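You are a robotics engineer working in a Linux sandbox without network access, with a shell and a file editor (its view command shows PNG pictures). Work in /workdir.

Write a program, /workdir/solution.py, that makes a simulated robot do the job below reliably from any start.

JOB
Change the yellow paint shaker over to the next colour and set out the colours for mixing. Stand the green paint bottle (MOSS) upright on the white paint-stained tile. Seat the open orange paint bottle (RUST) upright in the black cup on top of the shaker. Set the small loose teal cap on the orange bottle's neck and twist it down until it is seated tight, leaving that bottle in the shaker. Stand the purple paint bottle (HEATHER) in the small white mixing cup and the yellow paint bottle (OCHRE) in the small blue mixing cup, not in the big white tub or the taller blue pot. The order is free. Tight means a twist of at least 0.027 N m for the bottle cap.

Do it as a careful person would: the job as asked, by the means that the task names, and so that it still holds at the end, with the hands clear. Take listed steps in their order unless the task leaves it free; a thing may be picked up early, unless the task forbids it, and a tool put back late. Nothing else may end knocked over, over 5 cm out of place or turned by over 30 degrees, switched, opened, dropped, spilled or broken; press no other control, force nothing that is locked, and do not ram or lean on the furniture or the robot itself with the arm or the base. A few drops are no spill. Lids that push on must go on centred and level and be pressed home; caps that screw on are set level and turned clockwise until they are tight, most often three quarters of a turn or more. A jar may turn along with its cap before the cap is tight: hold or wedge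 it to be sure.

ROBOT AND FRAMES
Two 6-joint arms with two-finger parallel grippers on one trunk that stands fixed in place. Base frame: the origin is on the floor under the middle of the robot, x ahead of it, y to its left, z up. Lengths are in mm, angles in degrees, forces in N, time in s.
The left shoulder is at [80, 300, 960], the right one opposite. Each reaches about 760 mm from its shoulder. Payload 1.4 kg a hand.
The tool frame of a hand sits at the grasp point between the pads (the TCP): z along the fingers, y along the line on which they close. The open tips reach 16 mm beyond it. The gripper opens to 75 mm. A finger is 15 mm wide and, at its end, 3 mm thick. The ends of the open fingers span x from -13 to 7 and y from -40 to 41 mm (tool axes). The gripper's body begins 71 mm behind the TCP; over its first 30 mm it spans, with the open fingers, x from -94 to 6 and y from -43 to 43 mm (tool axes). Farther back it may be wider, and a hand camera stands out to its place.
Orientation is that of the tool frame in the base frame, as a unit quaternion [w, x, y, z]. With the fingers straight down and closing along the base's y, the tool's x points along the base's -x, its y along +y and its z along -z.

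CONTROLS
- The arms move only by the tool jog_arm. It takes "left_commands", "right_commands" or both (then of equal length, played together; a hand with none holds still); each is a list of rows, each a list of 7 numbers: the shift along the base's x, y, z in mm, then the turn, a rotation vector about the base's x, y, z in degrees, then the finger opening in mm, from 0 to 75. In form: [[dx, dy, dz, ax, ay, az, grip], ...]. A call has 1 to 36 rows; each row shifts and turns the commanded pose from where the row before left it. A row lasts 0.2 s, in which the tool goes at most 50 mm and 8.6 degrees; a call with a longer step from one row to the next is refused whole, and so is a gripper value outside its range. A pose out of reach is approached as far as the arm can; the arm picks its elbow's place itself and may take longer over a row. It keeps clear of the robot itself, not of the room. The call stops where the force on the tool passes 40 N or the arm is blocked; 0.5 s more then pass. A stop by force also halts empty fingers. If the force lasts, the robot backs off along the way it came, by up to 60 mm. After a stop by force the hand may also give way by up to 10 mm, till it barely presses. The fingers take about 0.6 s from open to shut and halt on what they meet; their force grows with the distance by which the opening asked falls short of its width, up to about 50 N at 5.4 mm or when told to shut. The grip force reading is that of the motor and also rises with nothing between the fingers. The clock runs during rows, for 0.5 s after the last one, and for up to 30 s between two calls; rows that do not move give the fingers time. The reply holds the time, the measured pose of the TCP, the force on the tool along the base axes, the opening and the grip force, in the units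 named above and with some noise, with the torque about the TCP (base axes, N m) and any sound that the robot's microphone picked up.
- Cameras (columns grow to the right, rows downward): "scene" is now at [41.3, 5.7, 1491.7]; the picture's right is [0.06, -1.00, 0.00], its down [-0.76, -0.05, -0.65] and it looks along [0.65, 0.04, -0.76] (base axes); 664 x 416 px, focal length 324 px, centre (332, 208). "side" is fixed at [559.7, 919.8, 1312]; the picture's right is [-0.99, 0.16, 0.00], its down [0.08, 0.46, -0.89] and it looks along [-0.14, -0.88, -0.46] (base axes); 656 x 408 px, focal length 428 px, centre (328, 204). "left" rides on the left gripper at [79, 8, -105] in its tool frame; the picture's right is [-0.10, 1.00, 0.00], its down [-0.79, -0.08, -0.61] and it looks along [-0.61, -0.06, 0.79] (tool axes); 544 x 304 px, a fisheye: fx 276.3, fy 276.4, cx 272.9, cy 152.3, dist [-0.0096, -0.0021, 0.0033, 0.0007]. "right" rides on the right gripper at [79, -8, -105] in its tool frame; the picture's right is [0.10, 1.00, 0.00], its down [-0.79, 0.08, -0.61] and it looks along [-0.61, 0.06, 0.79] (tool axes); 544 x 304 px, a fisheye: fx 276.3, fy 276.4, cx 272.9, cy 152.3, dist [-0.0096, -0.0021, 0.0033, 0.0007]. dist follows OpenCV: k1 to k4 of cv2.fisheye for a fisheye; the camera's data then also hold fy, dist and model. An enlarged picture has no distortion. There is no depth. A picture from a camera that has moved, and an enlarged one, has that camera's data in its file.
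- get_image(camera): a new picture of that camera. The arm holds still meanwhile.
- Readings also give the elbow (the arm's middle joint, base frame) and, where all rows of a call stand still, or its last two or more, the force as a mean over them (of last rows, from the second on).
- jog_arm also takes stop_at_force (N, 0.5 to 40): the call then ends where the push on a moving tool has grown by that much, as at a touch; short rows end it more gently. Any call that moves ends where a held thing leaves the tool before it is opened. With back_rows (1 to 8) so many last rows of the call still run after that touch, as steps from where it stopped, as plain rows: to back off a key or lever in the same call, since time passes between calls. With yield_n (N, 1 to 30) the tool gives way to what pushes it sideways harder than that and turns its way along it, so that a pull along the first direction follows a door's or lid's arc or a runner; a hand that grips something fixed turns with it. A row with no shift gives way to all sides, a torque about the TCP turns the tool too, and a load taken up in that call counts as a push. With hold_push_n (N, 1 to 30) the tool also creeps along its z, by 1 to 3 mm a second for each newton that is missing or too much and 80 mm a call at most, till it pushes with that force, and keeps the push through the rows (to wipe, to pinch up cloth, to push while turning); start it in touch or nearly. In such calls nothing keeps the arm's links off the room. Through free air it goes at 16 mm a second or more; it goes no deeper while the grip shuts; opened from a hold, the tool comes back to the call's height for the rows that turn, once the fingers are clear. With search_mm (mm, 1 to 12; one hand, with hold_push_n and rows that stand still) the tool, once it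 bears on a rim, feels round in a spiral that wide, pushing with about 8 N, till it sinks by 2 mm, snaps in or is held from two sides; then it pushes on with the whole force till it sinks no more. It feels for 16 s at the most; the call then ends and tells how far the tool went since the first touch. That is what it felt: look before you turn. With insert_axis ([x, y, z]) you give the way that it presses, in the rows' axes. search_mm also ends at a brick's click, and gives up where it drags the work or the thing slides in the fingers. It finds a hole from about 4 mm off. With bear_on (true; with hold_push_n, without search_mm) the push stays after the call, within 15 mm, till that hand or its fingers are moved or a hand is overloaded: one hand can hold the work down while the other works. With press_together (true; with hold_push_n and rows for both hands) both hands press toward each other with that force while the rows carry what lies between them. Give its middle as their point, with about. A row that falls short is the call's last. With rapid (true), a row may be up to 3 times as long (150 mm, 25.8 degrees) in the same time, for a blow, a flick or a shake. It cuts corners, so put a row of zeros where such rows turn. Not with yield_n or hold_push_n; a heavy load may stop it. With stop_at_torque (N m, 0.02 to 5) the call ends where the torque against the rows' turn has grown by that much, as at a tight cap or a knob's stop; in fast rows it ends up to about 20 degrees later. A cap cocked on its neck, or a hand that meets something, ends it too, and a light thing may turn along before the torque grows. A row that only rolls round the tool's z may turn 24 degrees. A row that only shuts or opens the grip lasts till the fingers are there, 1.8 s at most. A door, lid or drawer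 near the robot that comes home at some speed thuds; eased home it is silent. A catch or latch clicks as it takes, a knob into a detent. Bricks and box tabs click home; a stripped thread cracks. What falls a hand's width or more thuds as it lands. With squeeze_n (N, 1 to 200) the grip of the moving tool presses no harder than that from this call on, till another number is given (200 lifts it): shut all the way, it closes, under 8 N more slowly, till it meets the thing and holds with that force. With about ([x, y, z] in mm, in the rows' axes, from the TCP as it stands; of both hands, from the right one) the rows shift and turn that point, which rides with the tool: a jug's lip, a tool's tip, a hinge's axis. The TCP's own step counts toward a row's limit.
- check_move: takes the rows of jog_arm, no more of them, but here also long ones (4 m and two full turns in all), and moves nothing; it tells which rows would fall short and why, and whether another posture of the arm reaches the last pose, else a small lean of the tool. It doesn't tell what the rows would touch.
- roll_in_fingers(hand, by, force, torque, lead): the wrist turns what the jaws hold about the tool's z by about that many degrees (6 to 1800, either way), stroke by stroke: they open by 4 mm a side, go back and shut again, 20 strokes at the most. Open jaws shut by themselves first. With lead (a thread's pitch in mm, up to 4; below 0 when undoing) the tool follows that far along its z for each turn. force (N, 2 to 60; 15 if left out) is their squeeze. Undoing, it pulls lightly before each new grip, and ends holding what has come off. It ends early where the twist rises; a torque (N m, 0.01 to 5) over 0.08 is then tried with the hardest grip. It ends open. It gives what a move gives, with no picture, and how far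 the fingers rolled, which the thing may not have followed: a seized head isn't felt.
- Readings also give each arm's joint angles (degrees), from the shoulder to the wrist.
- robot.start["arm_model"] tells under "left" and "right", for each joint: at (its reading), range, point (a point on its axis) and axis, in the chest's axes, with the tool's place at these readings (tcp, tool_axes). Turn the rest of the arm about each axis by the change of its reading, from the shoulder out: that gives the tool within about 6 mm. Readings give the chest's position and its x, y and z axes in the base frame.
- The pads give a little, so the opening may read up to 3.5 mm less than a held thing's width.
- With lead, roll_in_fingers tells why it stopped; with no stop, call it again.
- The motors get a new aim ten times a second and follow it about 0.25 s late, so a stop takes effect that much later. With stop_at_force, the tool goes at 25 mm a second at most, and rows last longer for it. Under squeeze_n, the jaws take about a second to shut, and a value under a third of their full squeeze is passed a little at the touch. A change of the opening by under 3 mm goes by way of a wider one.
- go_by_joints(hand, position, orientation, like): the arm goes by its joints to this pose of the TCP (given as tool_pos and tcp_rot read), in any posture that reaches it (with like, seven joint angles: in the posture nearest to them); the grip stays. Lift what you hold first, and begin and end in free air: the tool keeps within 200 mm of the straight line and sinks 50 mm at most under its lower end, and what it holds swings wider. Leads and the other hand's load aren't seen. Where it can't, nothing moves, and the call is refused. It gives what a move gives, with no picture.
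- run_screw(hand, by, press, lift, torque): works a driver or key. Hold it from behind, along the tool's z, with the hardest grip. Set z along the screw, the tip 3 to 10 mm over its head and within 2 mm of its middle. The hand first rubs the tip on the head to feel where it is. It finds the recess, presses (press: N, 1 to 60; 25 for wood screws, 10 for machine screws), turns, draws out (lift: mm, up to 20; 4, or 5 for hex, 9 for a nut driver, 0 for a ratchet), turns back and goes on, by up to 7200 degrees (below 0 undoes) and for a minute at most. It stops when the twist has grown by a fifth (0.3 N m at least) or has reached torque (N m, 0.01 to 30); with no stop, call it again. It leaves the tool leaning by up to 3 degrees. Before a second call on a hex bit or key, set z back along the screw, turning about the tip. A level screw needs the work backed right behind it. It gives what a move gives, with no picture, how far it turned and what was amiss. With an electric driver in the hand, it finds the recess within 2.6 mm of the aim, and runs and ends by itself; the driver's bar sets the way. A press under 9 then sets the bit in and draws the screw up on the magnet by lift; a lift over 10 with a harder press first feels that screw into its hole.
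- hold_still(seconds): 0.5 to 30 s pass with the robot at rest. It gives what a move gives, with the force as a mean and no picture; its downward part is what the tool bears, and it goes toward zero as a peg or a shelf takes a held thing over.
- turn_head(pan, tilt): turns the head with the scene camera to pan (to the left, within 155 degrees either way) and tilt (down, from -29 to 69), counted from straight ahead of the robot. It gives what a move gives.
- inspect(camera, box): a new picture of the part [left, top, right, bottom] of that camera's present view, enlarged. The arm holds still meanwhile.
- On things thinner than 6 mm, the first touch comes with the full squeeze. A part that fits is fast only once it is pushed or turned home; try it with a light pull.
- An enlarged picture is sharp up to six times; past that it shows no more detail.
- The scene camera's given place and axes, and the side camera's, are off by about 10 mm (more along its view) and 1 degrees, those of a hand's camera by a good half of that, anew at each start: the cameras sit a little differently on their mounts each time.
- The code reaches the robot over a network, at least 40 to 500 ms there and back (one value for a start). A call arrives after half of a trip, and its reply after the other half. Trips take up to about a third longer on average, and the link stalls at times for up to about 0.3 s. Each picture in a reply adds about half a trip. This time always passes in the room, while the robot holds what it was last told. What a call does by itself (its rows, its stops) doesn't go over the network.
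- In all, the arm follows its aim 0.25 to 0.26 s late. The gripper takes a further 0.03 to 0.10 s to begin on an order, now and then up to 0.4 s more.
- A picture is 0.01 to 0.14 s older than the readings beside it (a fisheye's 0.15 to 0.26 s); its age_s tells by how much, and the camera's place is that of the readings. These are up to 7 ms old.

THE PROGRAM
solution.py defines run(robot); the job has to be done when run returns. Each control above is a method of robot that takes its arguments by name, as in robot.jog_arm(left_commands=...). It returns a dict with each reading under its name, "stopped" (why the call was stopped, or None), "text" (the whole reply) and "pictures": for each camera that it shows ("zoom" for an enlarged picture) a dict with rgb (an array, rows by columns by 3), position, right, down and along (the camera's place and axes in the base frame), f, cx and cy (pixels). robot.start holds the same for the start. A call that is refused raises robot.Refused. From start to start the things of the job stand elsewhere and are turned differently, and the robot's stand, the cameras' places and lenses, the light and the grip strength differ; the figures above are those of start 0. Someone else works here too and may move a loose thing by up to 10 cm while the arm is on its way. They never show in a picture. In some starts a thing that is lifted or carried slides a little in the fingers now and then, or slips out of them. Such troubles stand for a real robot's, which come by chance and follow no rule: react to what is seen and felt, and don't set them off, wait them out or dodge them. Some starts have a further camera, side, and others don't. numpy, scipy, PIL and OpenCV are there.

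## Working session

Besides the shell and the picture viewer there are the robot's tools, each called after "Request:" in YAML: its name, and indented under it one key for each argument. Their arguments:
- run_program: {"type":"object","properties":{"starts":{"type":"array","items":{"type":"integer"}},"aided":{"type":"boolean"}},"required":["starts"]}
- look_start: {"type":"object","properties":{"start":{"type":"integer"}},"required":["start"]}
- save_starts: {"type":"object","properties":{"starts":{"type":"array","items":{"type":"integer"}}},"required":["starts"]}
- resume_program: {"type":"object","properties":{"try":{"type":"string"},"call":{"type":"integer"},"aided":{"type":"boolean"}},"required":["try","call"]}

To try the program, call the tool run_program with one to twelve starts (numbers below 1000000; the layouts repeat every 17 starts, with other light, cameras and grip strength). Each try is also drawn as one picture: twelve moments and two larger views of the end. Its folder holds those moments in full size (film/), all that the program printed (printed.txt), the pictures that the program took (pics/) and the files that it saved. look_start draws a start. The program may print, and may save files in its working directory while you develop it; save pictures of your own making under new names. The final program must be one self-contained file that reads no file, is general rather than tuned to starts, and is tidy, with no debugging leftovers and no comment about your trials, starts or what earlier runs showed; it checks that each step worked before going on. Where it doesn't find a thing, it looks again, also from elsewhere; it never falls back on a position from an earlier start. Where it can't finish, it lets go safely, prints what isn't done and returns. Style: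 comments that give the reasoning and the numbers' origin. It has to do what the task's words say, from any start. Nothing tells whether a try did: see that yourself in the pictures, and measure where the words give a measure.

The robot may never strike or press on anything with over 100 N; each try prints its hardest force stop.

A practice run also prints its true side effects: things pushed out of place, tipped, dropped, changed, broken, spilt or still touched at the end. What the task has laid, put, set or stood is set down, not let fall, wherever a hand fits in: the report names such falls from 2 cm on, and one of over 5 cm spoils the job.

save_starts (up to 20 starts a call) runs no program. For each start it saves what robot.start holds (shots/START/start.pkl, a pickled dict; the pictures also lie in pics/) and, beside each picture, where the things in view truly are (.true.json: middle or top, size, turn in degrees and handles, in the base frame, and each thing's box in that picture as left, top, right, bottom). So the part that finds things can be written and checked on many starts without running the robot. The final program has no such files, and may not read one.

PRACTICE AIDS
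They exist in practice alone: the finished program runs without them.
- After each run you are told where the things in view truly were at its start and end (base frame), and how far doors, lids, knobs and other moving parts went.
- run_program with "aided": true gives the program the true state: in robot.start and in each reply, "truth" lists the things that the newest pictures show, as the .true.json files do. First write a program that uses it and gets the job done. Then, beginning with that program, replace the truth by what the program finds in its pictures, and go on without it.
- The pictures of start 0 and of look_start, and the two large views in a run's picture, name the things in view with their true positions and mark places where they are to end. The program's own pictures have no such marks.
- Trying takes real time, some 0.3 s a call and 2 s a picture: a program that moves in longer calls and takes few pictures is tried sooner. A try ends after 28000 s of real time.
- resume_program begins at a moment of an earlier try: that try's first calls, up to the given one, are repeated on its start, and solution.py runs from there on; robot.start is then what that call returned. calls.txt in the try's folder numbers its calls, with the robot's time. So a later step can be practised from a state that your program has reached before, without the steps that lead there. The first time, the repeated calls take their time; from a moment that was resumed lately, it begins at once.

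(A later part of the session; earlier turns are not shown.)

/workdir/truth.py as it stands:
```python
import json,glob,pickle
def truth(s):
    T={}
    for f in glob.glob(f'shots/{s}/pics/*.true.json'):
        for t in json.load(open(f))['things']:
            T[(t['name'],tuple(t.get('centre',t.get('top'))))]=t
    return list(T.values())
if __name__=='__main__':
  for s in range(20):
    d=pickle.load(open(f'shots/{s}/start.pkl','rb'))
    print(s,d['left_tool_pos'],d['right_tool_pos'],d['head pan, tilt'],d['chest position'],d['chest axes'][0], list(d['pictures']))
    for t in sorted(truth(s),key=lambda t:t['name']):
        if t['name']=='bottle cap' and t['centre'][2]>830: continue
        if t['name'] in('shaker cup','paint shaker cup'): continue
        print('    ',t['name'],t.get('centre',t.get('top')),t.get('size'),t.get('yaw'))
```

Request:
run_program:
  starts: [311789,48613,848617,275463,488729,345386,236859,887110]

```text
start 311789: the program ran to its end; ended at 685 s after 335 calls; force stops 0; side effects: none; picture: runs/033_start311789/film.png
truly, at the start (base frame, mm): paint bottle middle [520.0, 200.0, 900.0], turned -90.0 degrees; palette tile middle [477.0, 501.0, 803.0], turned -24.0 degrees; paint bottle middle [545.0, 284.0, 834.0], turned 160.0 degrees; paint shaker cup top [520.0, 200.0, 866.0], turned -90.0 degrees; paint bottle middle [480.0, -350.0, 834.0], turned -90.0 degrees; mixing cup middle [471.0, -272.0, 821.0], turned -163.0 degrees; paint bottle middle [480.0, -210.0, 834.0], turned -90.0 degrees; mixing cup middle [586.0, -45.0, 821.0], turned 17.0 degrees; bottle cap middle [480.0, -350.0, 863.0], turned -90.0 degrees; bottle cap middle [480.0, -210.0, 863.0], turned -90.0 degrees; bottle cap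 middle [460.0, 300.0, 811.0], turned -90.0 degrees; bottle cap middle [520.0, 200.0, 929.0], turned -90.0 degrees; top bench drawer unit drawer middle [643.0, -80.0, 623.0], slid to 0.0 (shut 0.0, open 475.0); shaker cup middle [520.0, 200.0, 865.0], slid to -0.0 (shut 0.0, open 4.0)
truly, at the end (base frame, mm): paint bottle middle [476.0, 502.0, 841.0], turned -53.0 degrees; palette tile middle [477.0, 501.0, 803.0], turned -24.0 degrees; paint bottle middle [518.0, 203.0, 900.0], turned 171.0 degrees; paint shaker cup top [520.0, 200.0, 866.0], turned -90.0 degrees; paint bottle middle [470.0, -270.0, 838.0], turned -69.0 degrees; mixing cup middle [471.0, -272.0, 821.0], turned -163.0 degrees; paint bottle middle [585.0, -47.0, 838.0], turned -139.0 degrees; mixing cup middle [585.0, -46.0, 821.0], turned 17.0 degrees; bottle cap middle [476.0, 502.0, 870.0], turned -53.0 degrees
truly, parts that move: top bench drawer unit drawer slides from 0 (shut) to 475 (open) mm: 0 at the start, 0 to 0 on the way, 0 at the end; shaker cup slides from 0 (shut) to 4 (open) mm: -0 at the start, -0 to 0.2 on the way, -0 at the end; second bench drawer unit drawer slides from 0 (shut) to 475 (open) mm: 0 at the start, 0 to 0 on the way, 0 at the end
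The cap turned by 359 degrees and then held against 0.08 N m.
The job is done.

start 48613: the program ran to its end; ended at 559 s after 312 calls; force stops 0; side effects: none; picture: runs/033_start48613/film.png
truly, at the start (base frame, mm): paint bottle middle [520.0, 150.0, 900.0], turned -90.0 degrees; palette tile middle [492.0, 457.0, 803.0], turned 174.0 degrees; paint bottle middle [552.0, 249.0, 834.0], turned 155.0 degrees; paint shaker cup top [520.0, 150.0, 866.0], turned -90.0 degrees; paint bottle middle [480.0, -400.0, 834.0], turned -90.0 degrees; mixing cup middle [572.0, -365.0, 821.0], turned -1.0 degrees; paint bottle middle [480.0, -260.0, 834.0], turned -90.0 degrees; mixing cup middle [628.0, -267.0, 821.0], turned -59.0 degrees; bottle cap middle [460.0, 250.0, 811.0], turned -90.0 degrees; bottle cap middle [520.0, 150.0, 929.0], turned -90.0 degrees; shaker cup middle [520.0, 150.0, 865.0], slid to -0.0 (shut 0.0, open 4.0); bottle cap middle [480.0, -260.0, 863.0], turned -90.0 degrees; paint shaker middle [520.0, 150.0, 828.0], turned -90.0 degrees; bottle cap middle [480.0, -400.0, 863.0], turned -90.0 degrees
truly, at the end (base frame, mm): paint bottle middle [489.0, 455.0, 841.0], turned -45.0 degrees; palette tile middle [492.0, 457.0, 803.0], turned 174.0 degrees; paint bottle middle [517.0, 151.0, 900.0], turned 135.0 degrees; paint shaker cup top [520.0, 150.0, 866.0], turned -90.0 degrees; paint bottle middle [571.0, -365.0, 838.0], turned -90.0 degrees; mixing cup middle [572.0, -365.0, 821.0], turned -1.0 degrees; paint bottle middle [626.0, -268.0, 838.0], turned -101.0 degrees; mixing cup middle [628.0, -267.0, 821.0], turned -59.0 degrees; bottle cap middle [489.0, 455.0, 870.0], turned -45.0 degrees
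truly, parts that move: shaker cup slides from 0 (shut) to 4 (open) mm: -0 at the start, -0 to 0.1 on the way, -0 at the end; top bench drawer unit drawer slides from 0 (shut) to 475 (open) mm: 0 at the start, 0 to 0 on the way, 0 at the end; second bench drawer unit drawer slides from 0 (shut) to 475 (open) mm: 0 at the start, 0 to 0 on the way, 0 at the end
The cap turned by 373 degrees and then held against 0.08 N m.
The job is done.

start 848617: the program ran to its end; ended at 639 s after 361 calls; force stops 0; side effects: none; picture: runs/033_start848617/film.png
truly, at the start (base frame, mm): paint bottle middle [520.0, 200.0, 900.0], turned -90.0 degrees; palette tile middle [483.0, 455.0, 803.0], turned -32.0 degrees; paint bottle middle [514.0, 319.0, 834.0], turned -161.0 degrees; paint shaker cup top [520.0, 200.0, 866.0], turned -90.0 degrees; paint bottle middle [480.0, -350.0, 834.0], turned -90.0 degrees; mixing cup middle [491.0, -278.0, 821.0], turned 112.0 degrees; paint bottle middle [480.0, -210.0, 834.0], turned -90.0 degrees; mixing cup middle [689.0, -130.0, 821.0], turned -59.0 degrees; bottle cap middle [480.0, -350.0, 863.0], turned -90.0 degrees; bottle cap middle [480.0, -210.0, 863.0], turned -90.0 degrees; bottle cap middle [460.0, 300.0, 811.0], turned -90.0 degrees; bottle cap middle [520.0, 200.0, 929.0], turned -90.0 degrees; top bench drawer unit drawer middle [643.0, -80.0, 623.0], slid to 0.0 (shut 0.0, open 475.0); shaker cup middle [520.0, 200.0, 865.0], slid to -0.0 (shut 0.0, open 4.0); paint shaker middle [520.0, 200.0, 828.0], turned -90.0 degrees
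truly, at the end (base frame, mm): paint bottle middle [481.0, 455.0, 841.0], turned -61.0 degrees; palette tile middle [483.0, 455.0, 803.0], turned -32.0 degrees; paint bottle middle [520.0, 203.0, 900.0], turned -172.0 degrees; paint shaker cup top [520.0, 200.0, 866.0], turned -90.0 degrees; paint bottle middle [488.0, -277.0, 838.0], turned -90.0 degrees; mixing cup middle [491.0, -278.0, 821.0], turned 112.0 degrees; paint bottle middle [688.0, -131.0, 838.0], turned -80.0 degrees; mixing cup middle [689.0, -130.0, 821.0], turned -58.0 degrees; bottle cap middle [481.0, 455.0, 870.0], turned -61.0 degrees
truly, parts that move: top bench drawer unit drawer slides from 0 (shut) to 475 (open) mm: 0 at the start, 0 to 0 on the way, 0 at the end; shaker cup slides from 0 (shut) to 4 (open) mm: -0 at the start, -0 to 0.1 on the way, -0 at the end; second bench drawer unit drawer slides from 0 (shut) to 475 (open) mm: 0 at the start, 0 to 0 on the way, 0 at the end
The cap turned by 363 degrees and then held against 0.08 N m.
The job is done.

start 275463: the program ran to its end; ended at 550 s after 315 calls; force stops 0; side effects: none; picture: runs/033_start275463/film.png
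truly, at the start (base frame, mm): paint bottle middle [520.0, 200.0, 900.0], turned -90.0 degrees; palette tile middle [501.0, 427.0, 803.0], turned 67.0 degrees; paint bottle middle [511.0, 282.0, 834.0], turned 50.0 degrees; paint shaker cup top [520.0, 200.0, 866.0], turned -90.0 degrees; paint bottle middle [480.0, -350.0, 834.0], turned -90.0 degrees; mixing cup middle [673.0, -385.0, 821.0], turned -107.0 degrees; paint bottle middle [480.0, -210.0, 834.0], turned -90.0 degrees; mixing cup middle [663.0, -184.0, 821.0], turned 48.0 degrees; bottle cap middle [480.0, -350.0, 863.0], turned -90.0 degrees; bottle cap middle [460.0, 300.0, 811.0], turned -90.0 degrees; bottle cap middle [480.0, -210.0, 863.0], turned -90.0 degrees; shaker cup middle [520.0, 200.0, 865.0], slid to -0.0 (shut 0.0, open 4.0); bottle cap middle [520.0, 200.0, 929.0], turned -90.0 degrees; paint shaker middle [520.0, 200.0, 828.0], turned -90.0 degrees; left-hand brick wing wall middle [695.0, 426.0, 806.0], turned -87.0 degrees; flat paintbrush middle [755.0, 260.0, 806.0], turned 86.0 degrees
truly, at the end (base frame, mm): paint bottle middle [497.0, 426.0, 841.0], turned -63.0 degrees; palette tile middle [501.0, 427.0, 803.0], turned 67.0 degrees; paint bottle middle [518.0, 202.0, 900.0], turned 100.0 degrees; paint shaker cup top [520.0, 200.0, 866.0], turned -90.0 degrees; paint bottle middle [670.0, -385.0, 838.0], turned -90.0 degrees; mixing cup middle [673.0, -385.0, 821.0], turned -107.0 degrees; paint bottle middle [661.0, -184.0, 838.0], turned -90.0 degrees; mixing cup middle [663.0, -183.0, 821.0], turned 48.0 degrees; bottle cap middle [497.0, 426.0, 870.0], turned -63.0 degrees
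truly, parts that move: shaker cup slides from 0 (shut) to 4 (open) mm: -0 at the start, -0 to 0.1 on the way, -0 at the end; second bench drawer unit drawer slides from 0 (shut) to 475 (open) mm: 0 at the start, 0 to 0 on the way, 0 at the end
The cap turned by 361 degrees and then held against 0.08 N m.
The job is done.

start 488729: the program ran to its end; ended at 526 s after 309 calls; force stops 0; side effects: none; picture: runs/033_start488729/film.png
truly, at the start (base frame, mm): paint bottle middle [520.0, 150.0, 900.0], turned -90.0 degrees; palette tile middle [460.0, 437.0, 803.0], turned 108.0 degrees; paint bottle middle [528.0, 284.0, 834.0], turned -140.0 degrees; paint shaker cup top [520.0, 150.0, 866.0], turned -90.0 degrees; paint bottle middle [480.0, -400.0, 834.0], turned -90.0 degrees; mixing cup middle [630.0, -341.0, 821.0], turned -100.0 degrees; paint bottle middle [480.0, -260.0, 834.0], turned -90.0 degrees; mixing cup middle [557.0, -265.0, 821.0], turned 148.0 degrees; bottle cap middle [460.0, 250.0, 811.0], turned -90.0 degrees; bottle cap middle [520.0, 150.0, 929.0], turned -90.0 degrees; shaker cup middle [520.0, 150.0, 865.0], slid to -0.0 (shut 0.0, open 4.0); bottle cap middle [480.0, -260.0, 863.0], turned -90.0 degrees; paint shaker middle [520.0, 150.0, 828.0], turned -90.0 degrees; bottle cap middle [480.0, -400.0, 863.0], turned -90.0 degrees
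truly, at the end (base frame, mm): paint bottle middle [460.0, 437.0, 841.0], turned -57.0 degrees; palette tile middle [460.0, 437.0, 803.0], turned 108.0 degrees; paint bottle middle [518.0, 153.0, 900.0], turned -163.0 degrees; paint shaker cup top [520.0, 150.0, 866.0], turned -90.0 degrees; paint bottle middle [628.0, -341.0, 838.0], turned -79.0 degrees; mixing cup middle [630.0, -341.0, 821.0], turned -100.0 degrees; paint bottle middle [554.0, -266.0, 838.0], turned -90.0 degrees; mixing cup middle [557.0, -265.0, 821.0], turned 148.0 degrees; bottle cap middle [460.0, 437.0, 870.0], turned -57.0 degrees
truly, parts that move: shaker cup slides from 0 (shut) to 4 (open) mm: -0 at the start, -0 to 0.6 on the way, -0 at the end; second bench drawer unit drawer slides from 0 (shut) to 475 (open) mm: 0 at the start, 0 to 0 on the way, 0 at the end
The cap turned by 361 degrees and then held against 0.08 N m.
The job is done.

start 345386: the program ran to its end; ended at 544 s after 327 calls; force stops 0; side effects: none; picture: runs/033_start345386/film.png
truly, at the start (base frame, mm): paint bottle middle [520.0, 150.0, 900.0], turned -90.0 degrees; palette tile middle [517.0, 366.0, 803.0], turned 120.0 degrees; paint bottle middle [569.0, 254.0, 834.0], turned 133.0 degrees; paint shaker cup top [520.0, 150.0, 866.0], turned -90.0 degrees; paint bottle middle [480.0, -400.0, 834.0], turned -90.0 degrees; mixing cup middle [591.0, -466.0, 821.0], turned -94.0 degrees; paint bottle middle [480.0, -260.0, 834.0], turned -90.0 degrees; mixing cup middle [564.0, -138.0, 821.0], turned 95.0 degrees; bottle cap middle [480.0, -260.0, 863.0], turned -90.0 degrees; bottle cap middle [460.0, 250.0, 811.0], turned -90.0 degrees; bottle cap middle [480.0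, -400.0, 863.0], turned -90.0 degrees; shaker cup middle [520.0, 150.0, 865.0], slid to -0.0 (shut 0.0, open 4.0); bottle cap middle [520.0, 150.0, 929.0], turned -90.0 degrees; paint shaker middle [520.0, 150.0, 828.0], turned -90.0 degrees; left-hand brick wing wall middle [695.0, 376.0, 806.0], turned -87.0 degrees; right-hand brick wing wall middle [690.0, 446.0, 806.0], turned -93.0 degrees
truly, at the end (base frame, mm): paint bottle middle [515.0, 365.0, 841.0], turned -59.0 degrees; palette tile middle [517.0, 366.0, 803.0], turned 120.0 degrees; paint bottle middle [517.0, 151.0, 900.0], turned 124.0 degrees; paint shaker cup top [520.0, 150.0, 866.0], turned -90.0 degrees; paint bottle middle [590.0, -466.0, 838.0], turned -89.0 degrees; mixing cup middle [591.0, -466.0, 821.0], turned -94.0 degrees; paint bottle middle [563.0, -138.0, 838.0], turned -81.0 degrees; mixing cup middle [564.0, -138.0, 821.0], turned 95.0 degrees
truly, parts that move: shaker cup slides from 0 (shut) to 4 (open) mm: -0 at the start, -0 to -0 on the way, -0 at the end; second bench drawer unit drawer slides from 0 (shut) to 475 (open) mm: 0 at the start, 0 to 0 on the way, 0 at the end
The cap turned by 388 degrees and then held against 0.08 N m.
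The job is done.

start 236859: the program ran to its end; ended at 551 s after 308 calls; force stops 0; side effects: none; picture: runs/033_start236859/film.png
truly, at the start (base frame, mm): paint bottle middle [470.0, 200.0, 900.0], turned -90.0 degrees; palette tile middle [351.0, 414.0, 803.0], turned -67.0 degrees; paint bottle middle [527.0, 376.0, 834.0], turned -165.0 degrees; paint shaker cup top [470.0, 200.0, 866.0], turned -90.0 degrees; paint bottle middle [430.0, -350.0, 834.0], turned -90.0 degrees; mixing cup middle [641.0, -333.0, 821.0], turned -58.0 degrees; paint bottle middle [430.0, -210.0, 834.0], turned -90.0 degrees; mixing cup middle [451.0, -84.0, 821.0], turned -11.0 degrees; bottle cap middle [430.0, -350.0, 863.0], turned -90.0 degrees; bottle cap middle [430.0, -210.0, 863.0], turned -90.0 degrees; bottle cap middle [410.0, 300.0, 811.0], turned -90.0 degrees; bottle cap middle [470.0, 200.0, 929.0], turned -90.0 degrees; shaker cup middle [470.0, 200.0, 865.0], slid to -0.0 (shut 0.0, open 4.0); paint shaker middle [470.0, 200.0, 828.0], turned -90.0 degrees; craft stick middle [810.0, -300.0, 801.0], turned -2.0 degrees; craft stick middle [814.0, -323.0, 801.0], turned 2.0 degrees
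truly, at the end (base frame, mm): paint bottle middle [349.0, 413.0, 841.0], turned -45.0 degrees; palette tile middle [351.0, 414.0, 803.0], turned -67.0 degrees; paint bottle middle [468.0, 200.0, 900.0], turned 176.0 degrees; paint shaker cup top [470.0, 200.0, 866.0], turned -90.0 degrees; paint bottle middle [640.0, -333.0, 838.0], turned -90.0 degrees; mixing cup middle [642.0, -333.0, 821.0], turned -58.0 degrees; paint bottle middle [451.0, -84.0, 838.0], turned -80.0 degrees; mixing cup middle [451.0, -84.0, 821.0], turned -11.0 degrees; bottle cap middle [349.0, 413.0, 870.0], turned -45.0 degrees
truly, parts that move: shaker cup slides from 0 (shut) to 4 (open) mm: -0 at the start, -0 to 0.1 on the way, -0 at the end; second bench drawer unit drawer slides from 0 (shut) to 475 (open) mm: 0 at the start, 0 to 0 on the way, 0 at the end
The cap turned by 362 degrees and then held against 0.08 N m.
The job is done.

start 887110: the program ran to its end; ended at 504 s after 335 calls; force stops 0; side effects: none; picture: runs/033_start887110/film.png
truly, at the start (base frame, mm): paint bottle middle [470.0, 200.0, 900.0], turned -90.0 degrees; palette tile middle [421.0, 466.0, 803.0], turned -148.0 degrees; paint bottle middle [526.0, 318.0, 834.0], turned 21.0 degrees; paint shaker cup top [470.0, 200.0, 866.0], turned -90.0 degrees; paint bottle middle [430.0, -350.0, 834.0], turned -90.0 degrees; mixing cup middle [503.0, -343.0, 821.0], turned 69.0 degrees; paint bottle middle [430.0, -210.0, 834.0], turned -90.0 degrees; mixing cup middle [587.0, -293.0, 821.0], turned 20.0 degrees; bottle cap middle [430.0, -210.0, 863.0], turned -90.0 degrees; bottle cap middle [410.0, 300.0, 811.0], turned -90.0 degrees; bottle cap middle [430.0, -350.0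, 863.0], turned -90.0 degrees; bottle cap middle [470.0, 200.0, 929.0], turned -90.0 degrees; shaker cup middle [470.0, 200.0, 865.0], slid to -0.0 (shut 0.0, open 4.0); paint shaker middle [470.0, 200.0, 828.0], turned -90.0 degrees
truly, at the end (base frame, mm): paint bottle middle [421.0, 466.0, 841.0], turned -50.0 degrees; palette tile middle [421.0, 466.0, 803.0], turned -148.0 degrees; paint bottle middle [468.0, 202.0, 900.0], turned 11.0 degrees; paint shaker cup top [470.0, 200.0, 866.0], turned -90.0 degrees; paint bottle middle [500.0, -342.0, 838.0], turned -89.0 degrees; mixing cup middle [503.0, -343.0, 821.0], turned 69.0 degrees; paint bottle middle [586.0, -294.0, 838.0], turned -100.0 degrees; mixing cup middle [587.0, -293.0, 821.0], turned 20.0 degrees; bottle cap middle [421.0, 466.0, 870.0], turned -50.0 degrees
truly, parts that move: shaker cup slides from 0 (shut) to 4 (open) mm: -0 at the start, -0 to -0 on the way, -0 at the end; second bench drawer unit drawer slides from 0 (shut) to 475 (open) mm: 0 at the start, 0 to 0 on the way, 0 at the end
The cap turned by 372 degrees and then held against 0.08 N m.
The job is done.
```

```bash
cd /workdir && md5sum solution.py old/final_033.py && wc -l solution.py && ls && cat ends.py
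```

```text
a7809868a1e7f13e96d8ad91ffa89074  solution.py
a7809868a1e7f13e96d8ad91ffa89074  old/final_033.py
1987 solution.py
__pycache__
armfit.pkl
build.sh
cal006.pkl
calls.py
cupz.py
ed.py
ends.py
ev.py
exp
exp_catch.py
exp_drop.py
exp_drop2.py
exp_resume.py
final.sh
found008.pkl
inhand.pkl
lint.py
mont.py
n.sh
old
pic.py
pics
replay.py
runs
shots
slides.py
solution.py
src
start0
t_agree.py
t_cal.py
t_cal2.py
t_carry.py
t_col.py
t_conf.py
t_cov.py
t_data.py
t_dbg.py
t_dump.py
t_find.py
t_hull.py
t_hull2.py
t_inhand.py
t_job.py
t_joint.py
t_lie.py
t_margin.py
t_model.py
t_model2.py
t_plan.py
t_pred.py
t_prof.py
t_prof2.py
t_reg.py
t_reg2.py
t_scale.py
t_settle.py
t_settle2.py
t_torque.py
t_trail.py
t_trail2.py
t_trail3.py
t_tw.py
t_two.py
t_why.py
t_why2.py
tr.py
truth.py
v
vw.py
world.py
"""ends.py PATTERN: close-ups of the end state of final-build runs -> v/a.png"""
import sys, glob, json, cv2, numpy as np, importlib.util
from truth import truth
spec=importlib.util.spec_from_file_location('S','/workdir/old/final_021.py'); S=importlib.util.module_from_spec(spec); spec.loader.exec_module(S)
cols=[]; W=160
for d in sorted(sum((glob.glob('/workdir/runs/'+p) for p in sys.argv[1:]),[])):
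    s=int(d.split('start')[-1])
    fs=sorted(glob.glob(d+'/pics/*_zoom.json'),key=lambda f:int(f.split('/')[-1].split('_')[0]))
    J=[json.load(open(f)) for f in fs]
    def view(i):
        return S.View({**J[i],'rgb':cv2.imread(fs[i][:-4]+'png')},'x')
    k=len(J)-1
    while abs(J[k-1]['f']-J[-1]['f'])<1 and J[k-1]['position'][2]>1400 and len(J)-k<12: k-=1
    v=S.stitch([view(i) for i in range(k,len(J))])
    T=truth(s%17); g=lambda n:[np.array(t.get('centre',t.get('top'))) for t in T if t['name']==n]
    pts=[g('palette tile')[0]+[0,0,25],g('paint shaker cup')[0]+[0,0,15]]+[p+[0,0,15] for p in sorted(g('mixing cup'),key=lambda p:p[1])]
    ims=[cv2.resize(cv2.getRectSubPix(v.rgb,(130,130),tuple(map(float,v.project(p)))),(W,W),interpolation=cv2.INTER_CUBIC) for p in pts]
    # the cap's close-up: the last square picture from the left half of the bench
    for i in range(k-1,0,-1):
        if J[i]['position'][2]<1300 and J[i]['position'][1]>60:
            im=cv2.imread(fs[i][:-4]+'png')
            if abs(im.shape[0]-im.shape[1])<3: ims.append(cv2.resize(im,(W,W),interpolation=cv2.INTER_AREA)); break
    while len(ims)<5: ims.append(0*ims[0])
    col=(255*(np.vstack(ims[:5])/255)**0.8).astype('uint8'); cv2.putText(col,str(s),(3,18),0,0.6,(0,255,0),2); cols.append(col)
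cv2.imwrite('/workdir/v/a.png',np.hstack(cols))
```

Request:
run_program:
  starts: [467874,211804,882863,922100,114142,188603,722438,721912,529592]

```text
start 467874: the program ran to its end; ended at 545 s after 331 calls; force stops 0; side effects: none; picture: runs/034_start467874/film.png
truly, at the start (base frame, mm): paint bottle middle [520.0, 150.0, 900.0], turned -90.0 degrees; palette tile middle [538.0, 426.0, 803.0], turned -11.0 degrees; paint bottle middle [512.0, 240.0, 834.0], turned -106.0 degrees; paint shaker cup top [520.0, 150.0, 866.0], turned -90.0 degrees; paint bottle middle [480.0, -400.0, 834.0], turned -90.0 degrees; mixing cup middle [633.0, -426.0, 821.0], turned 66.0 degrees; paint bottle middle [480.0, -260.0, 834.0], turned -90.0 degrees; mixing cup middle [648.0, -121.0, 821.0], turned 20.0 degrees; bottle cap middle [480.0, -260.0, 863.0], turned -90.0 degrees; bottle cap middle [460.0, 250.0, 811.0], turned -90.0 degrees; bottle cap middle [520.0, 150.0, 929.0], turned -90.0 degrees; shaker cup middle [520.0, 150.0, 865.0], slid to -0.0 (shut 0.0, open 4.0); paint shaker middle [520.0, 150.0, 828.0], turned -90.0 degrees; bottle cap middle [480.0, -400.0, 863.0], turned -90.0 degrees
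truly, at the end (base frame, mm): paint bottle middle [537.0, 426.0, 841.0], turned -49.0 degrees; palette tile middle [538.0, 426.0, 803.0], turned -11.0 degrees; paint bottle middle [517.0, 151.0, 900.0], turned -116.0 degrees; paint shaker cup top [520.0, 150.0, 866.0], turned -90.0 degrees; paint bottle middle [631.0, -425.0, 838.0], turned -90.0 degrees; mixing cup middle [633.0, -426.0, 821.0], turned 66.0 degrees; paint bottle middle [647.0, -121.0, 838.0], turned -80.0 degrees; mixing cup middle [648.0, -121.0, 821.0], turned 20.0 degrees
truly, parts that move: shaker cup slides from 0 (shut) to 4 (open) mm: -0 at the start, -0 to 0.1 on the way, -0 at the end; top bench drawer unit drawer slides from 0 (shut) to 475 (open) mm: 0 at the start, 0 to 0 on the way, 0 at the end; second bench drawer unit drawer slides from 0 (shut) to 475 (open) mm: 0 at the start, 0 to 0 on the way, 0 at the end
The cap turned by 365 degrees and then held against 0.08 N m.
The job is done.

start 211804: the program ran to its end; ended at 564 s after 301 calls; force stops 0; side effects: none; picture: runs/034_start211804/film.png
truly, at the start (base frame, mm): paint bottle middle [520.0, 150.0, 900.0], turned -90.0 degrees; palette tile middle [436.0, 447.0, 803.0], turned 161.0 degrees; paint bottle middle [539.0, 321.0, 834.0], turned -29.0 degrees; paint shaker cup top [520.0, 150.0, 866.0], turned -90.0 degrees; paint bottle middle [480.0, -400.0, 834.0], turned -90.0 degrees; mixing cup middle [563.0, -339.0, 821.0], turned 23.0 degrees; paint bottle middle [480.0, -260.0, 834.0], turned -90.0 degrees; mixing cup middle [517.0, -118.0, 821.0], turned 35.0 degrees; bottle cap middle [460.0, 250.0, 811.0], turned -90.0 degrees; bottle cap middle [520.0, 150.0, 929.0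], turned -90.0 degrees; shaker cup middle [520.0, 150.0, 865.0], slid to -0.0 (shut 0.0, open 4.0); bottle cap middle [480.0, -260.0, 863.0], turned -90.0 degrees; paint shaker middle [520.0, 150.0, 828.0], turned -90.0 degrees; bottle cap middle [480.0, -400.0, 863.0], turned -90.0 degrees
truly, at the end (base frame, mm): paint bottle middle [435.0, 446.0, 841.0], turned -47.0 degrees; palette tile middle [436.0, 447.0, 803.0], turned 161.0 degrees; paint bottle middle [518.0, 152.0, 900.0], turned -48.0 degrees; paint shaker cup top [520.0, 150.0, 866.0], turned -90.0 degrees; paint bottle middle [565.0, -336.0, 838.0], turned -76.0 degrees; mixing cup middle [563.0, -339.0, 821.0], turned 23.0 degrees; paint bottle middle [514.0, -118.0, 838.0], turned -80.0 degrees; mixing cup middle [517.0, -118.0, 821.0], turned 35.0 degrees; bottle cap middle [435.0, 446.0, 870.0], turned -47.0 degrees
truly, parts that move: shaker cup slides from 0 (shut) to 4 (open) mm: -0 at the start, -0 to 0.1 on the way, -0 at the end; second bench drawer unit drawer slides from 0 (shut) to 475 (open) mm: 0 at the start, 0 to 0 on the way, 0 at the end
The cap turned by 362 degrees and then held against 0.08 N m.
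The job is done.

start 882863: the program ran to its end; ended at 558 s after 328 calls; force stops 0; side effects: none; picture: runs/034_start882863/film.png
truly, at the start (base frame, mm): paint bottle middle [520.0, 150.0, 900.0], turned -90.0 degrees; palette tile middle [506.0, 383.0, 803.0], turned 147.0 degrees; paint bottle middle [497.0, 242.0, 834.0], turned 173.0 degrees; paint shaker cup top [520.0, 150.0, 866.0], turned -90.0 degrees; paint bottle middle [480.0, -400.0, 834.0], turned -90.0 degrees; mixing cup middle [525.0, -458.0, 821.0], turned 7.0 degrees; paint bottle middle [480.0, -260.0, 834.0], turned -90.0 degrees; mixing cup middle [567.0, -119.0, 821.0], turned 49.0 degrees; bottle cap middle [480.0, -260.0, 863.0], turned -90.0 degrees; bottle cap middle [460.0, 250.0, 811.0], turned -90.0 degrees; bottle cap middle [520.0, 150.0, 929.0], turned -90.0 degrees; shaker cup middle [520.0, 150.0, 865.0], slid to -0.0 (shut 0.0, open 4.0); paint shaker middle [520.0, 150.0, 828.0], turned -90.0 degrees; bottle cap middle [480.0, -400.0, 863.0], turned -90.0 degrees
truly, at the end (base frame, mm): paint bottle middle [504.0, 383.0, 841.0], turned -70.0 degrees; palette tile middle [506.0, 383.0, 803.0], turned 147.0 degrees; paint bottle middle [521.0, 153.0, 900.0], turned 157.0 degrees; paint shaker cup top [522.0, 151.0, 866.0], turned -89.0 degrees; paint bottle middle [524.0, -458.0, 838.0], turned -100.0 degrees; mixing cup middle [525.0, -458.0, 821.0], turned 7.0 degrees; paint bottle middle [566.0, -120.0, 838.0], turned -80.0 degrees; mixing cup middle [567.0, -119.0, 821.0], turned 49.0 degrees; bottle cap middle [524.0, -458.0, 867.0], turned -100.0 degrees; bottle cap middle [504.0, 383.0, 870.0], turned -70.0 degrees
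truly, parts that move: shaker cup slides from 0 (shut) to 4 (open) mm: -0 at the start, -0 to -0 on the way, -0 at the end; second bench drawer unit drawer slides from 0 (shut) to 475 (open) mm: 0 at the start, 0 to 0 on the way, 0 at the end
The cap turned by 371 degrees and then held against 0.08 N m.
The job is done.

start 922100: the program ran to its end; ended at 530 s after 350 calls; force stops 0; side effects: none; picture: runs/034_start922100/film.png
truly, at the start (base frame, mm): paint bottle middle [520.0, 150.0, 900.0], turned -90.0 degrees; palette tile middle [479.0, 389.0, 803.0], turned -90.0 degrees; paint bottle middle [555.0, 286.0, 834.0], turned 98.0 degrees; paint shaker cup top [520.0, 150.0, 866.0], turned -90.0 degrees; paint bottle middle [480.0, -400.0, 834.0], turned -90.0 degrees; mixing cup middle [581.0, -397.0, 821.0], turned -69.0 degrees; paint bottle middle [480.0, -260.0, 834.0], turned -90.0 degrees; mixing cup middle [720.0, -229.0, 821.0], turned -42.0 degrees; bottle cap middle [460.0, 250.0, 811.0], turned -90.0 degrees; bottle cap middle [520.0, 150.0, 929.0], turned -90.0 degrees; shaker cup middle [520.0, 150.0, 865.0], slid to -0.0 (shut 0.0, open 4.0); bottle cap middle [480.0, -260.0, 863.0], turned -90.0 degrees; paint shaker middle [520.0, 150.0, 828.0], turned -90.0 degrees; bottle cap middle [480.0, -400.0, 863.0], turned -90.0 degrees
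truly, at the end (base frame, mm): paint bottle middle [478.0, 387.0, 841.0], turned -58.0 degrees; palette tile middle [479.0, 389.0, 803.0], turned -90.0 degrees; paint bottle middle [517.0, 151.0, 900.0], turned 79.0 degrees; paint shaker cup top [520.0, 150.0, 866.0], turned -90.0 degrees; paint bottle middle [579.0, -397.0, 838.0], turned -90.0 degrees; mixing cup middle [581.0, -397.0, 821.0], turned -69.0 degrees; paint bottle middle [718.0, -230.0, 838.0], turned -91.0 degrees; mixing cup middle [720.0, -229.0, 821.0], turned -42.0 degrees; bottle cap middle [478.0, 387.0, 870.0], turned -58.0 degrees
truly, parts that move: shaker cup slides from 0 (shut) to 4 (open) mm: -0 at the start, -0 to 0.2 on the way, -0 at the end; top bench drawer unit drawer slides from 0 (shut) to 475 (open) mm: 0 at the start, 0 to 0 on the way, 0 at the end; second bench drawer unit drawer slides from 0 (shut) to 475 (open) mm: 0 at the start, 0 to 0 on the way, 0 at the end
The cap turned by 360 degrees and then held against 0.08 N m.
The job is done.

start 114142: the program ran to its end; ended at 542 s after 344 calls; force stops 0; side effects: none; picture: runs/034_start114142/film.png
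truly, at the start (base frame, mm): paint bottle middle [520.0, 200.0, 900.0], turned -90.0 degrees; palette tile middle [506.0, 527.0, 803.0], turned -151.0 degrees; paint bottle middle [552.0, 292.0, 834.0], turned 168.0 degrees; paint shaker cup top [520.0, 200.0, 866.0], turned -90.0 degrees; paint bottle middle [480.0, -350.0, 834.0], turned -90.0 degrees; mixing cup middle [596.0, -343.0, 821.0], turned -58.0 degrees; paint bottle middle [480.0, -210.0, 834.0], turned -90.0 degrees; mixing cup middle [471.0, -88.0, 821.0], turned 97.0 degrees; bottle cap middle [480.0, -350.0, 863.0], turned -90.0 degrees; bottle cap middle [480.0, -210.0, 863.0], turned -90.0 degrees; bottle cap middle [460.0, 300.0, 811.0], turned -90.0 degrees; bottle cap middle [520.0, 200.0, 929.0], turned -90.0 degrees; shaker cup middle [520.0, 200.0, 865.0], slid to -0.0 (shut 0.0, open 4.0); paint shaker middle [520.0, 200.0, 828.0], turned -90.0 degrees
truly, at the end (base frame, mm): paint bottle middle [505.0, 526.0, 841.0], turned -50.0 degrees; palette tile middle [506.0, 527.0, 803.0], turned -151.0 degrees; paint bottle middle [519.0, 203.0, 900.0], turned 169.0 degrees; paint shaker cup top [520.0, 200.0, 866.0], turned -90.0 degrees; paint bottle middle [594.0, -343.0, 838.0], turned -80.0 degrees; mixing cup middle [596.0, -343.0, 821.0], turned -58.0 degrees; paint bottle middle [469.0, -89.0, 838.0], turned -70.0 degrees; mixing cup middle [471.0, -88.0, 821.0], turned 97.0 degrees; bottle cap middle [505.0, 526.0, 870.0], turned -50.0 degrees
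truly, parts that move: shaker cup slides from 0 (shut) to 4 (open) mm: -0 at the start, -0 to 0.1 on the way, -0 at the end; second bench drawer unit drawer slides from 0 (shut) to 475 (open) mm: 0 at the start, 0 to 0 on the way, 0 at the end
The cap turned by 356 degrees and then held against 0.08 N m.
The job is done.

start 188603: the program ran to its end; ended at 542 s after 340 calls; force stops 0; side effects: none; picture: runs/034_start188603/film.png
truly, at the start (base frame, mm): paint bottle middle [520.0, 200.0, 900.0], turned -90.0 degrees; palette tile middle [531.0, 476.0, 803.0], turned -162.0 degrees; paint bottle middle [582.0, 313.0, 834.0], turned -118.0 degrees; paint shaker cup top [520.0, 200.0, 866.0], turned -90.0 degrees; paint bottle middle [480.0, -350.0, 834.0], turned -90.0 degrees; mixing cup middle [701.0, -294.0, 821.0], turned -134.0 degrees; paint bottle middle [480.0, -210.0, 834.0], turned -90.0 degrees; mixing cup middle [607.0, -288.0, 821.0], turned 36.0 degrees; bottle cap middle [480.0, -350.0, 863.0], turned -90.0 degrees; bottle cap middle [480.0, -210.0, 863.0], turned -90.0 degrees; bottle cap middle [460.0, 300.0, 811.0], turned -90.0 degrees; bottle cap middle [520.0, 200.0, 929.0], turned -90.0 degrees; shaker cup middle [520.0, 200.0, 865.0], slid to -0.0 (shut 0.0, open 4.0); paint shaker middle [520.0, 200.0, 828.0], turned -90.0 degrees
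truly, at the end (base frame, mm): paint bottle middle [530.0, 475.0, 841.0], turned -60.0 degrees; palette tile middle [531.0, 476.0, 803.0], turned -162.0 degrees; paint bottle middle [518.0, 202.0, 900.0], turned -127.0 degrees; paint shaker cup top [520.0, 200.0, 866.0], turned -90.0 degrees; paint bottle middle [698.0, -294.0, 838.0], turned -81.0 degrees; mixing cup middle [700.0, -294.0, 821.0], turned -134.0 degrees; paint bottle middle [605.0, -288.0, 838.0], turned -102.0 degrees; mixing cup middle [607.0, -288.0, 821.0], turned 36.0 degrees; bottle cap middle [530.0, 475.0, 870.0], turned -60.0 degrees
truly, parts that move: shaker cup slides from 0 (shut) to 4 (open) mm: -0 at the start, -0 to 0.2 on the way, -0 at the end; second bench drawer unit drawer slides from 0 (shut) to 475 (open) mm: 0 at the start, 0 to 0 on the way, 0 at the end
The cap turned by 361 degrees and then held against 0.08 N m.
The job is done.

start 722438: the program ran to its end; ended at 521 s after 301 calls; force stops 0; side effects: none; picture: runs/034_start722438/film.png
truly, at the start (base frame, mm): paint bottle middle [520.0, 150.0, 900.0], turned -90.0 degrees; palette tile middle [408.0, 390.0, 803.0], turned -174.0 degrees; paint bottle middle [519.0, 243.0, 834.0], turned 17.0 degrees; paint shaker cup top [520.0, 150.0, 866.0], turned -90.0 degrees; paint bottle middle [480.0, -400.0, 834.0], turned -90.0 degrees; mixing cup middle [642.0, -384.0, 821.0], turned -77.0 degrees; paint bottle middle [480.0, -260.0, 834.0], turned -90.0 degrees; mixing cup middle [594.0, -219.0, 821.0], turned -31.0 degrees; bottle cap middle [480.0, -260.0, 863.0], turned -90.0 degrees; bottle cap middle [460.0, 250.0, 811.0], turned -90.0 degrees; bottle cap middle [520.0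, 150.0, 929.0], turned -90.0 degrees; bottle cap middle [480.0, -400.0, 863.0], turned -90.0 degrees; shaker cup middle [520.0, 150.0, 865.0], slid to -0.0 (shut 0.0, open 4.0); paint shaker middle [520.0, 150.0, 828.0], turned -90.0 degrees
truly, at the end (base frame, mm): paint bottle middle [405.0, 390.0, 841.0], turned -55.0 degrees; palette tile middle [408.0, 390.0, 803.0], turned -174.0 degrees; paint bottle middle [518.0, 152.0, 900.0], turned 6.0 degrees; paint shaker cup top [520.0, 150.0, 866.0], turned -90.0 degrees; paint bottle middle [639.0, -384.0, 838.0], turned -90.0 degrees; mixing cup middle [642.0, -384.0, 821.0], turned -77.0 degrees; paint bottle middle [592.0, -220.0, 838.0], turned -90.0 degrees; mixing cup middle [594.0, -219.0, 821.0], turned -31.0 degrees; bottle cap middle [405.0, 390.0, 870.0], turned -55.0 degrees
truly, parts that move: shaker cup slides from 0 (shut) to 4 (open) mm: -0 at the start, -0 to 0.2 on the way, -0 at the end; second bench drawer unit drawer slides from 0 (shut) to 475 (open) mm: 0 at the start, 0 to 0 on the way, 0 at the end
The cap turned by 359 degrees and then held against 0.08 N m.
The job is done.

start 721912: the program ran to its end; ended at 626 s after 327 calls; force stops 0; side effects: none; picture: runs/034_start721912/film.png
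truly, at the start (base frame, mm): paint bottle middle [520.0, 150.0, 900.0], turned -90.0 degrees; palette tile middle [535.0, 407.0, 803.0], turned -91.0 degrees; paint bottle middle [575.0, 322.0, 834.0], turned -138.0 degrees; paint shaker cup top [520.0, 150.0, 866.0], turned -90.0 degrees; paint bottle middle [480.0, -400.0, 834.0], turned -90.0 degrees; mixing cup middle [634.0, -442.0, 821.0], turned 63.0 degrees; paint bottle middle [480.0, -260.0, 834.0], turned -90.0 degrees; mixing cup middle [571.0, -101.0, 821.0], turned 50.0 degrees; bottle cap middle [480.0, -260.0, 863.0], turned -90.0 degrees; bottle cap middle [460.0, 250.0, 811.0], turned -90.0 degrees; bottle cap middle [480.0, -400.0, 863.0], turned -90.0 degrees; bottle cap middle [520.0, 150.0, 929.0], turned -90.0 degrees; shaker cup middle [520.0, 150.0, 865.0], slid to -0.0 (shut 0.0, open 4.0); paint shaker middle [520.0, 150.0, 828.0], turned -90.0 degrees
truly, at the end (base frame, mm): paint bottle middle [533.0, 405.0, 841.0], turned -65.0 degrees; palette tile middle [535.0, 407.0, 803.0], turned -91.0 degrees; paint bottle middle [519.0, 153.0, 900.0], turned -161.0 degrees; paint shaker cup top [520.0, 150.0, 866.0], turned -90.0 degrees; paint bottle middle [633.0, -443.0, 838.0], turned -70.0 degrees; mixing cup middle [634.0, -442.0, 821.0], turned 63.0 degrees; paint bottle middle [571.0, -102.0, 838.0], turned -70.0 degrees; mixing cup middle [571.0, -101.0, 821.0], turned 50.0 degrees
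truly, parts that move: shaker cup slides from 0 (shut) to 4 (open) mm: -0 at the start, -0 to -0 on the way, -0 at the end; second bench drawer unit drawer slides from 0 (shut) to 475 (open) mm: 0 at the start, 0 to 0 on the way, 0 at the end
The cap turned by 364 degrees and then held against 0.08 N m.
The job is done.

start 529592: the program ran to its end; ended at 518 s after 313 calls; force stops 0; side effects: none; picture: runs/034_start529592/film.png
truly, at the start (base frame, mm): paint bottle middle [520.0, 150.0, 900.0], turned -90.0 degrees; palette tile middle [438.0, 414.0, 803.0], turned -79.0 degrees; paint bottle middle [449.0, 292.0, 834.0], turned -121.0 degrees; paint shaker cup top [520.0, 150.0, 866.0], turned -90.0 degrees; paint bottle middle [480.0, -400.0, 834.0], turned -90.0 degrees; mixing cup middle [566.0, -353.0, 821.0], turned -3.0 degrees; paint bottle middle [480.0, -260.0, 834.0], turned -90.0 degrees; mixing cup middle [516.0, -194.0, 821.0], turned -83.0 degrees; bottle cap middle [480.0, -260.0, 863.0], turned -90.0 degrees; bottle cap middle [460.0, 250.0, 811.0], turned -90.0 degrees; bottle cap middle [480.0, -400.0, 863.0], turned -90.0 degrees; shaker cup middle [520.0, 150.0, 865.0], slid to -0.0 (shut 0.0, open 4.0); bottle cap middle [520.0, 150.0, 929.0], turned -90.0 degrees; paint shaker middle [520.0, 150.0, 828.0], turned -90.0 degrees; left-hand brick wing wall middle [695.0, 376.0, 806.0], turned -87.0 degrees; right-hand brick wing wall middle [690.0, 446.0, 806.0], turned -93.0 degrees
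truly, at the end (base frame, mm): paint bottle middle [436.0, 413.0, 841.0], turned -49.0 degrees; palette tile middle [438.0, 414.0, 803.0], turned -79.0 degrees; paint bottle middle [517.0, 150.0, 900.0], turned -140.0 degrees; paint shaker cup top [520.0, 150.0, 866.0], turned -90.0 degrees; paint bottle middle [563.0, -352.0, 838.0], turned -90.0 degrees; mixing cup middle [566.0, -353.0, 821.0], turned -3.0 degrees; paint bottle middle [514.0, -196.0, 838.0], turned -91.0 degrees; mixing cup middle [516.0, -194.0, 821.0], turned -83.0 degrees; bottle cap middle [436.0, 413.0, 870.0], turned -49.0 degrees
truly, parts that move: shaker cup slides from 0 (shut) to 4 (open) mm: -0 at the start, -0 to 0.3 on the way, -0 at the end; second bench drawer unit drawer slides from 0 (shut) to 475 (open) mm: 0 at the start, 0 to 0 on the way, 0 at the end
The cap turned by 367 degrees and then held against 0.08 N m.
The job is done.
```

```bash
cd /workdir && python3 ends.py '033_*' && cp v/a.png v/e033.png && python3 ends.py '034_*' && cp v/a.png v/e034.png && for d in runs/033_* runs/034_*; do echo "$d: $(tr '\n' '|' < $d/printed.txt | cut -c1-300)"; done; ls runs/034_start467874
```

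```text
runs/033_start236859: The cap turned by 362 degrees and then held against 0.08 N m.|The job is done.|
runs/033_start275463: The cap turned by 361 degrees and then held against 0.08 N m.|The job is done.|
runs/033_start311789: The cap turned by 359 degrees and then held against 0.08 N m.|The job is done.|
runs/033_start345386: The cap turned by 388 degrees and then held against 0.08 N m.|The job is done.|
runs/033_start48613: The cap turned by 373 degrees and then held against 0.08 N m.|The job is done.|
runs/033_start488729: The cap turned by 361 degrees and then held against 0.08 N m.|The job is done.|
runs/033_start848617: The cap turned by 363 degrees and then held against 0.08 N m.|The job is done.|
runs/033_start887110: The cap turned by 372 degrees and then held against 0.08 N m.|The job is done.|
runs/034_start114142: The cap turned by 356 degrees and then held against 0.08 N m.|The job is done.|
runs/034_start188603: The cap turned by 361 degrees and then held against 0.08 N m.|The job is done.|
runs/034_start211804: The cap turned by 362 degrees and then held against 0.08 N m.|The job is done.|
runs/034_start467874: The cap turned by 365 degrees and then held against 0.08 N m.|The job is done.|
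runs/034_start529592: The cap turned by 367 degrees and then held against 0.08 N m.|The job is done.|
runs/034_start721912: The cap turned by 364 degrees and then held against 0.08 N m.|The job is done.|
runs/034_start722438: The cap turned by 359 degrees and then held against 0.08 N m.|The job is done.|
runs/034_start882863: The cap turned by 371 degrees and then held against 0.08 N m.|The job is done.|
runs/034_start922100: The cap turned by 360 degrees and then held against 0.08 N m.|The job is done.|
calls.txt
film
film.png
pics
printed.txt
solution.py
```

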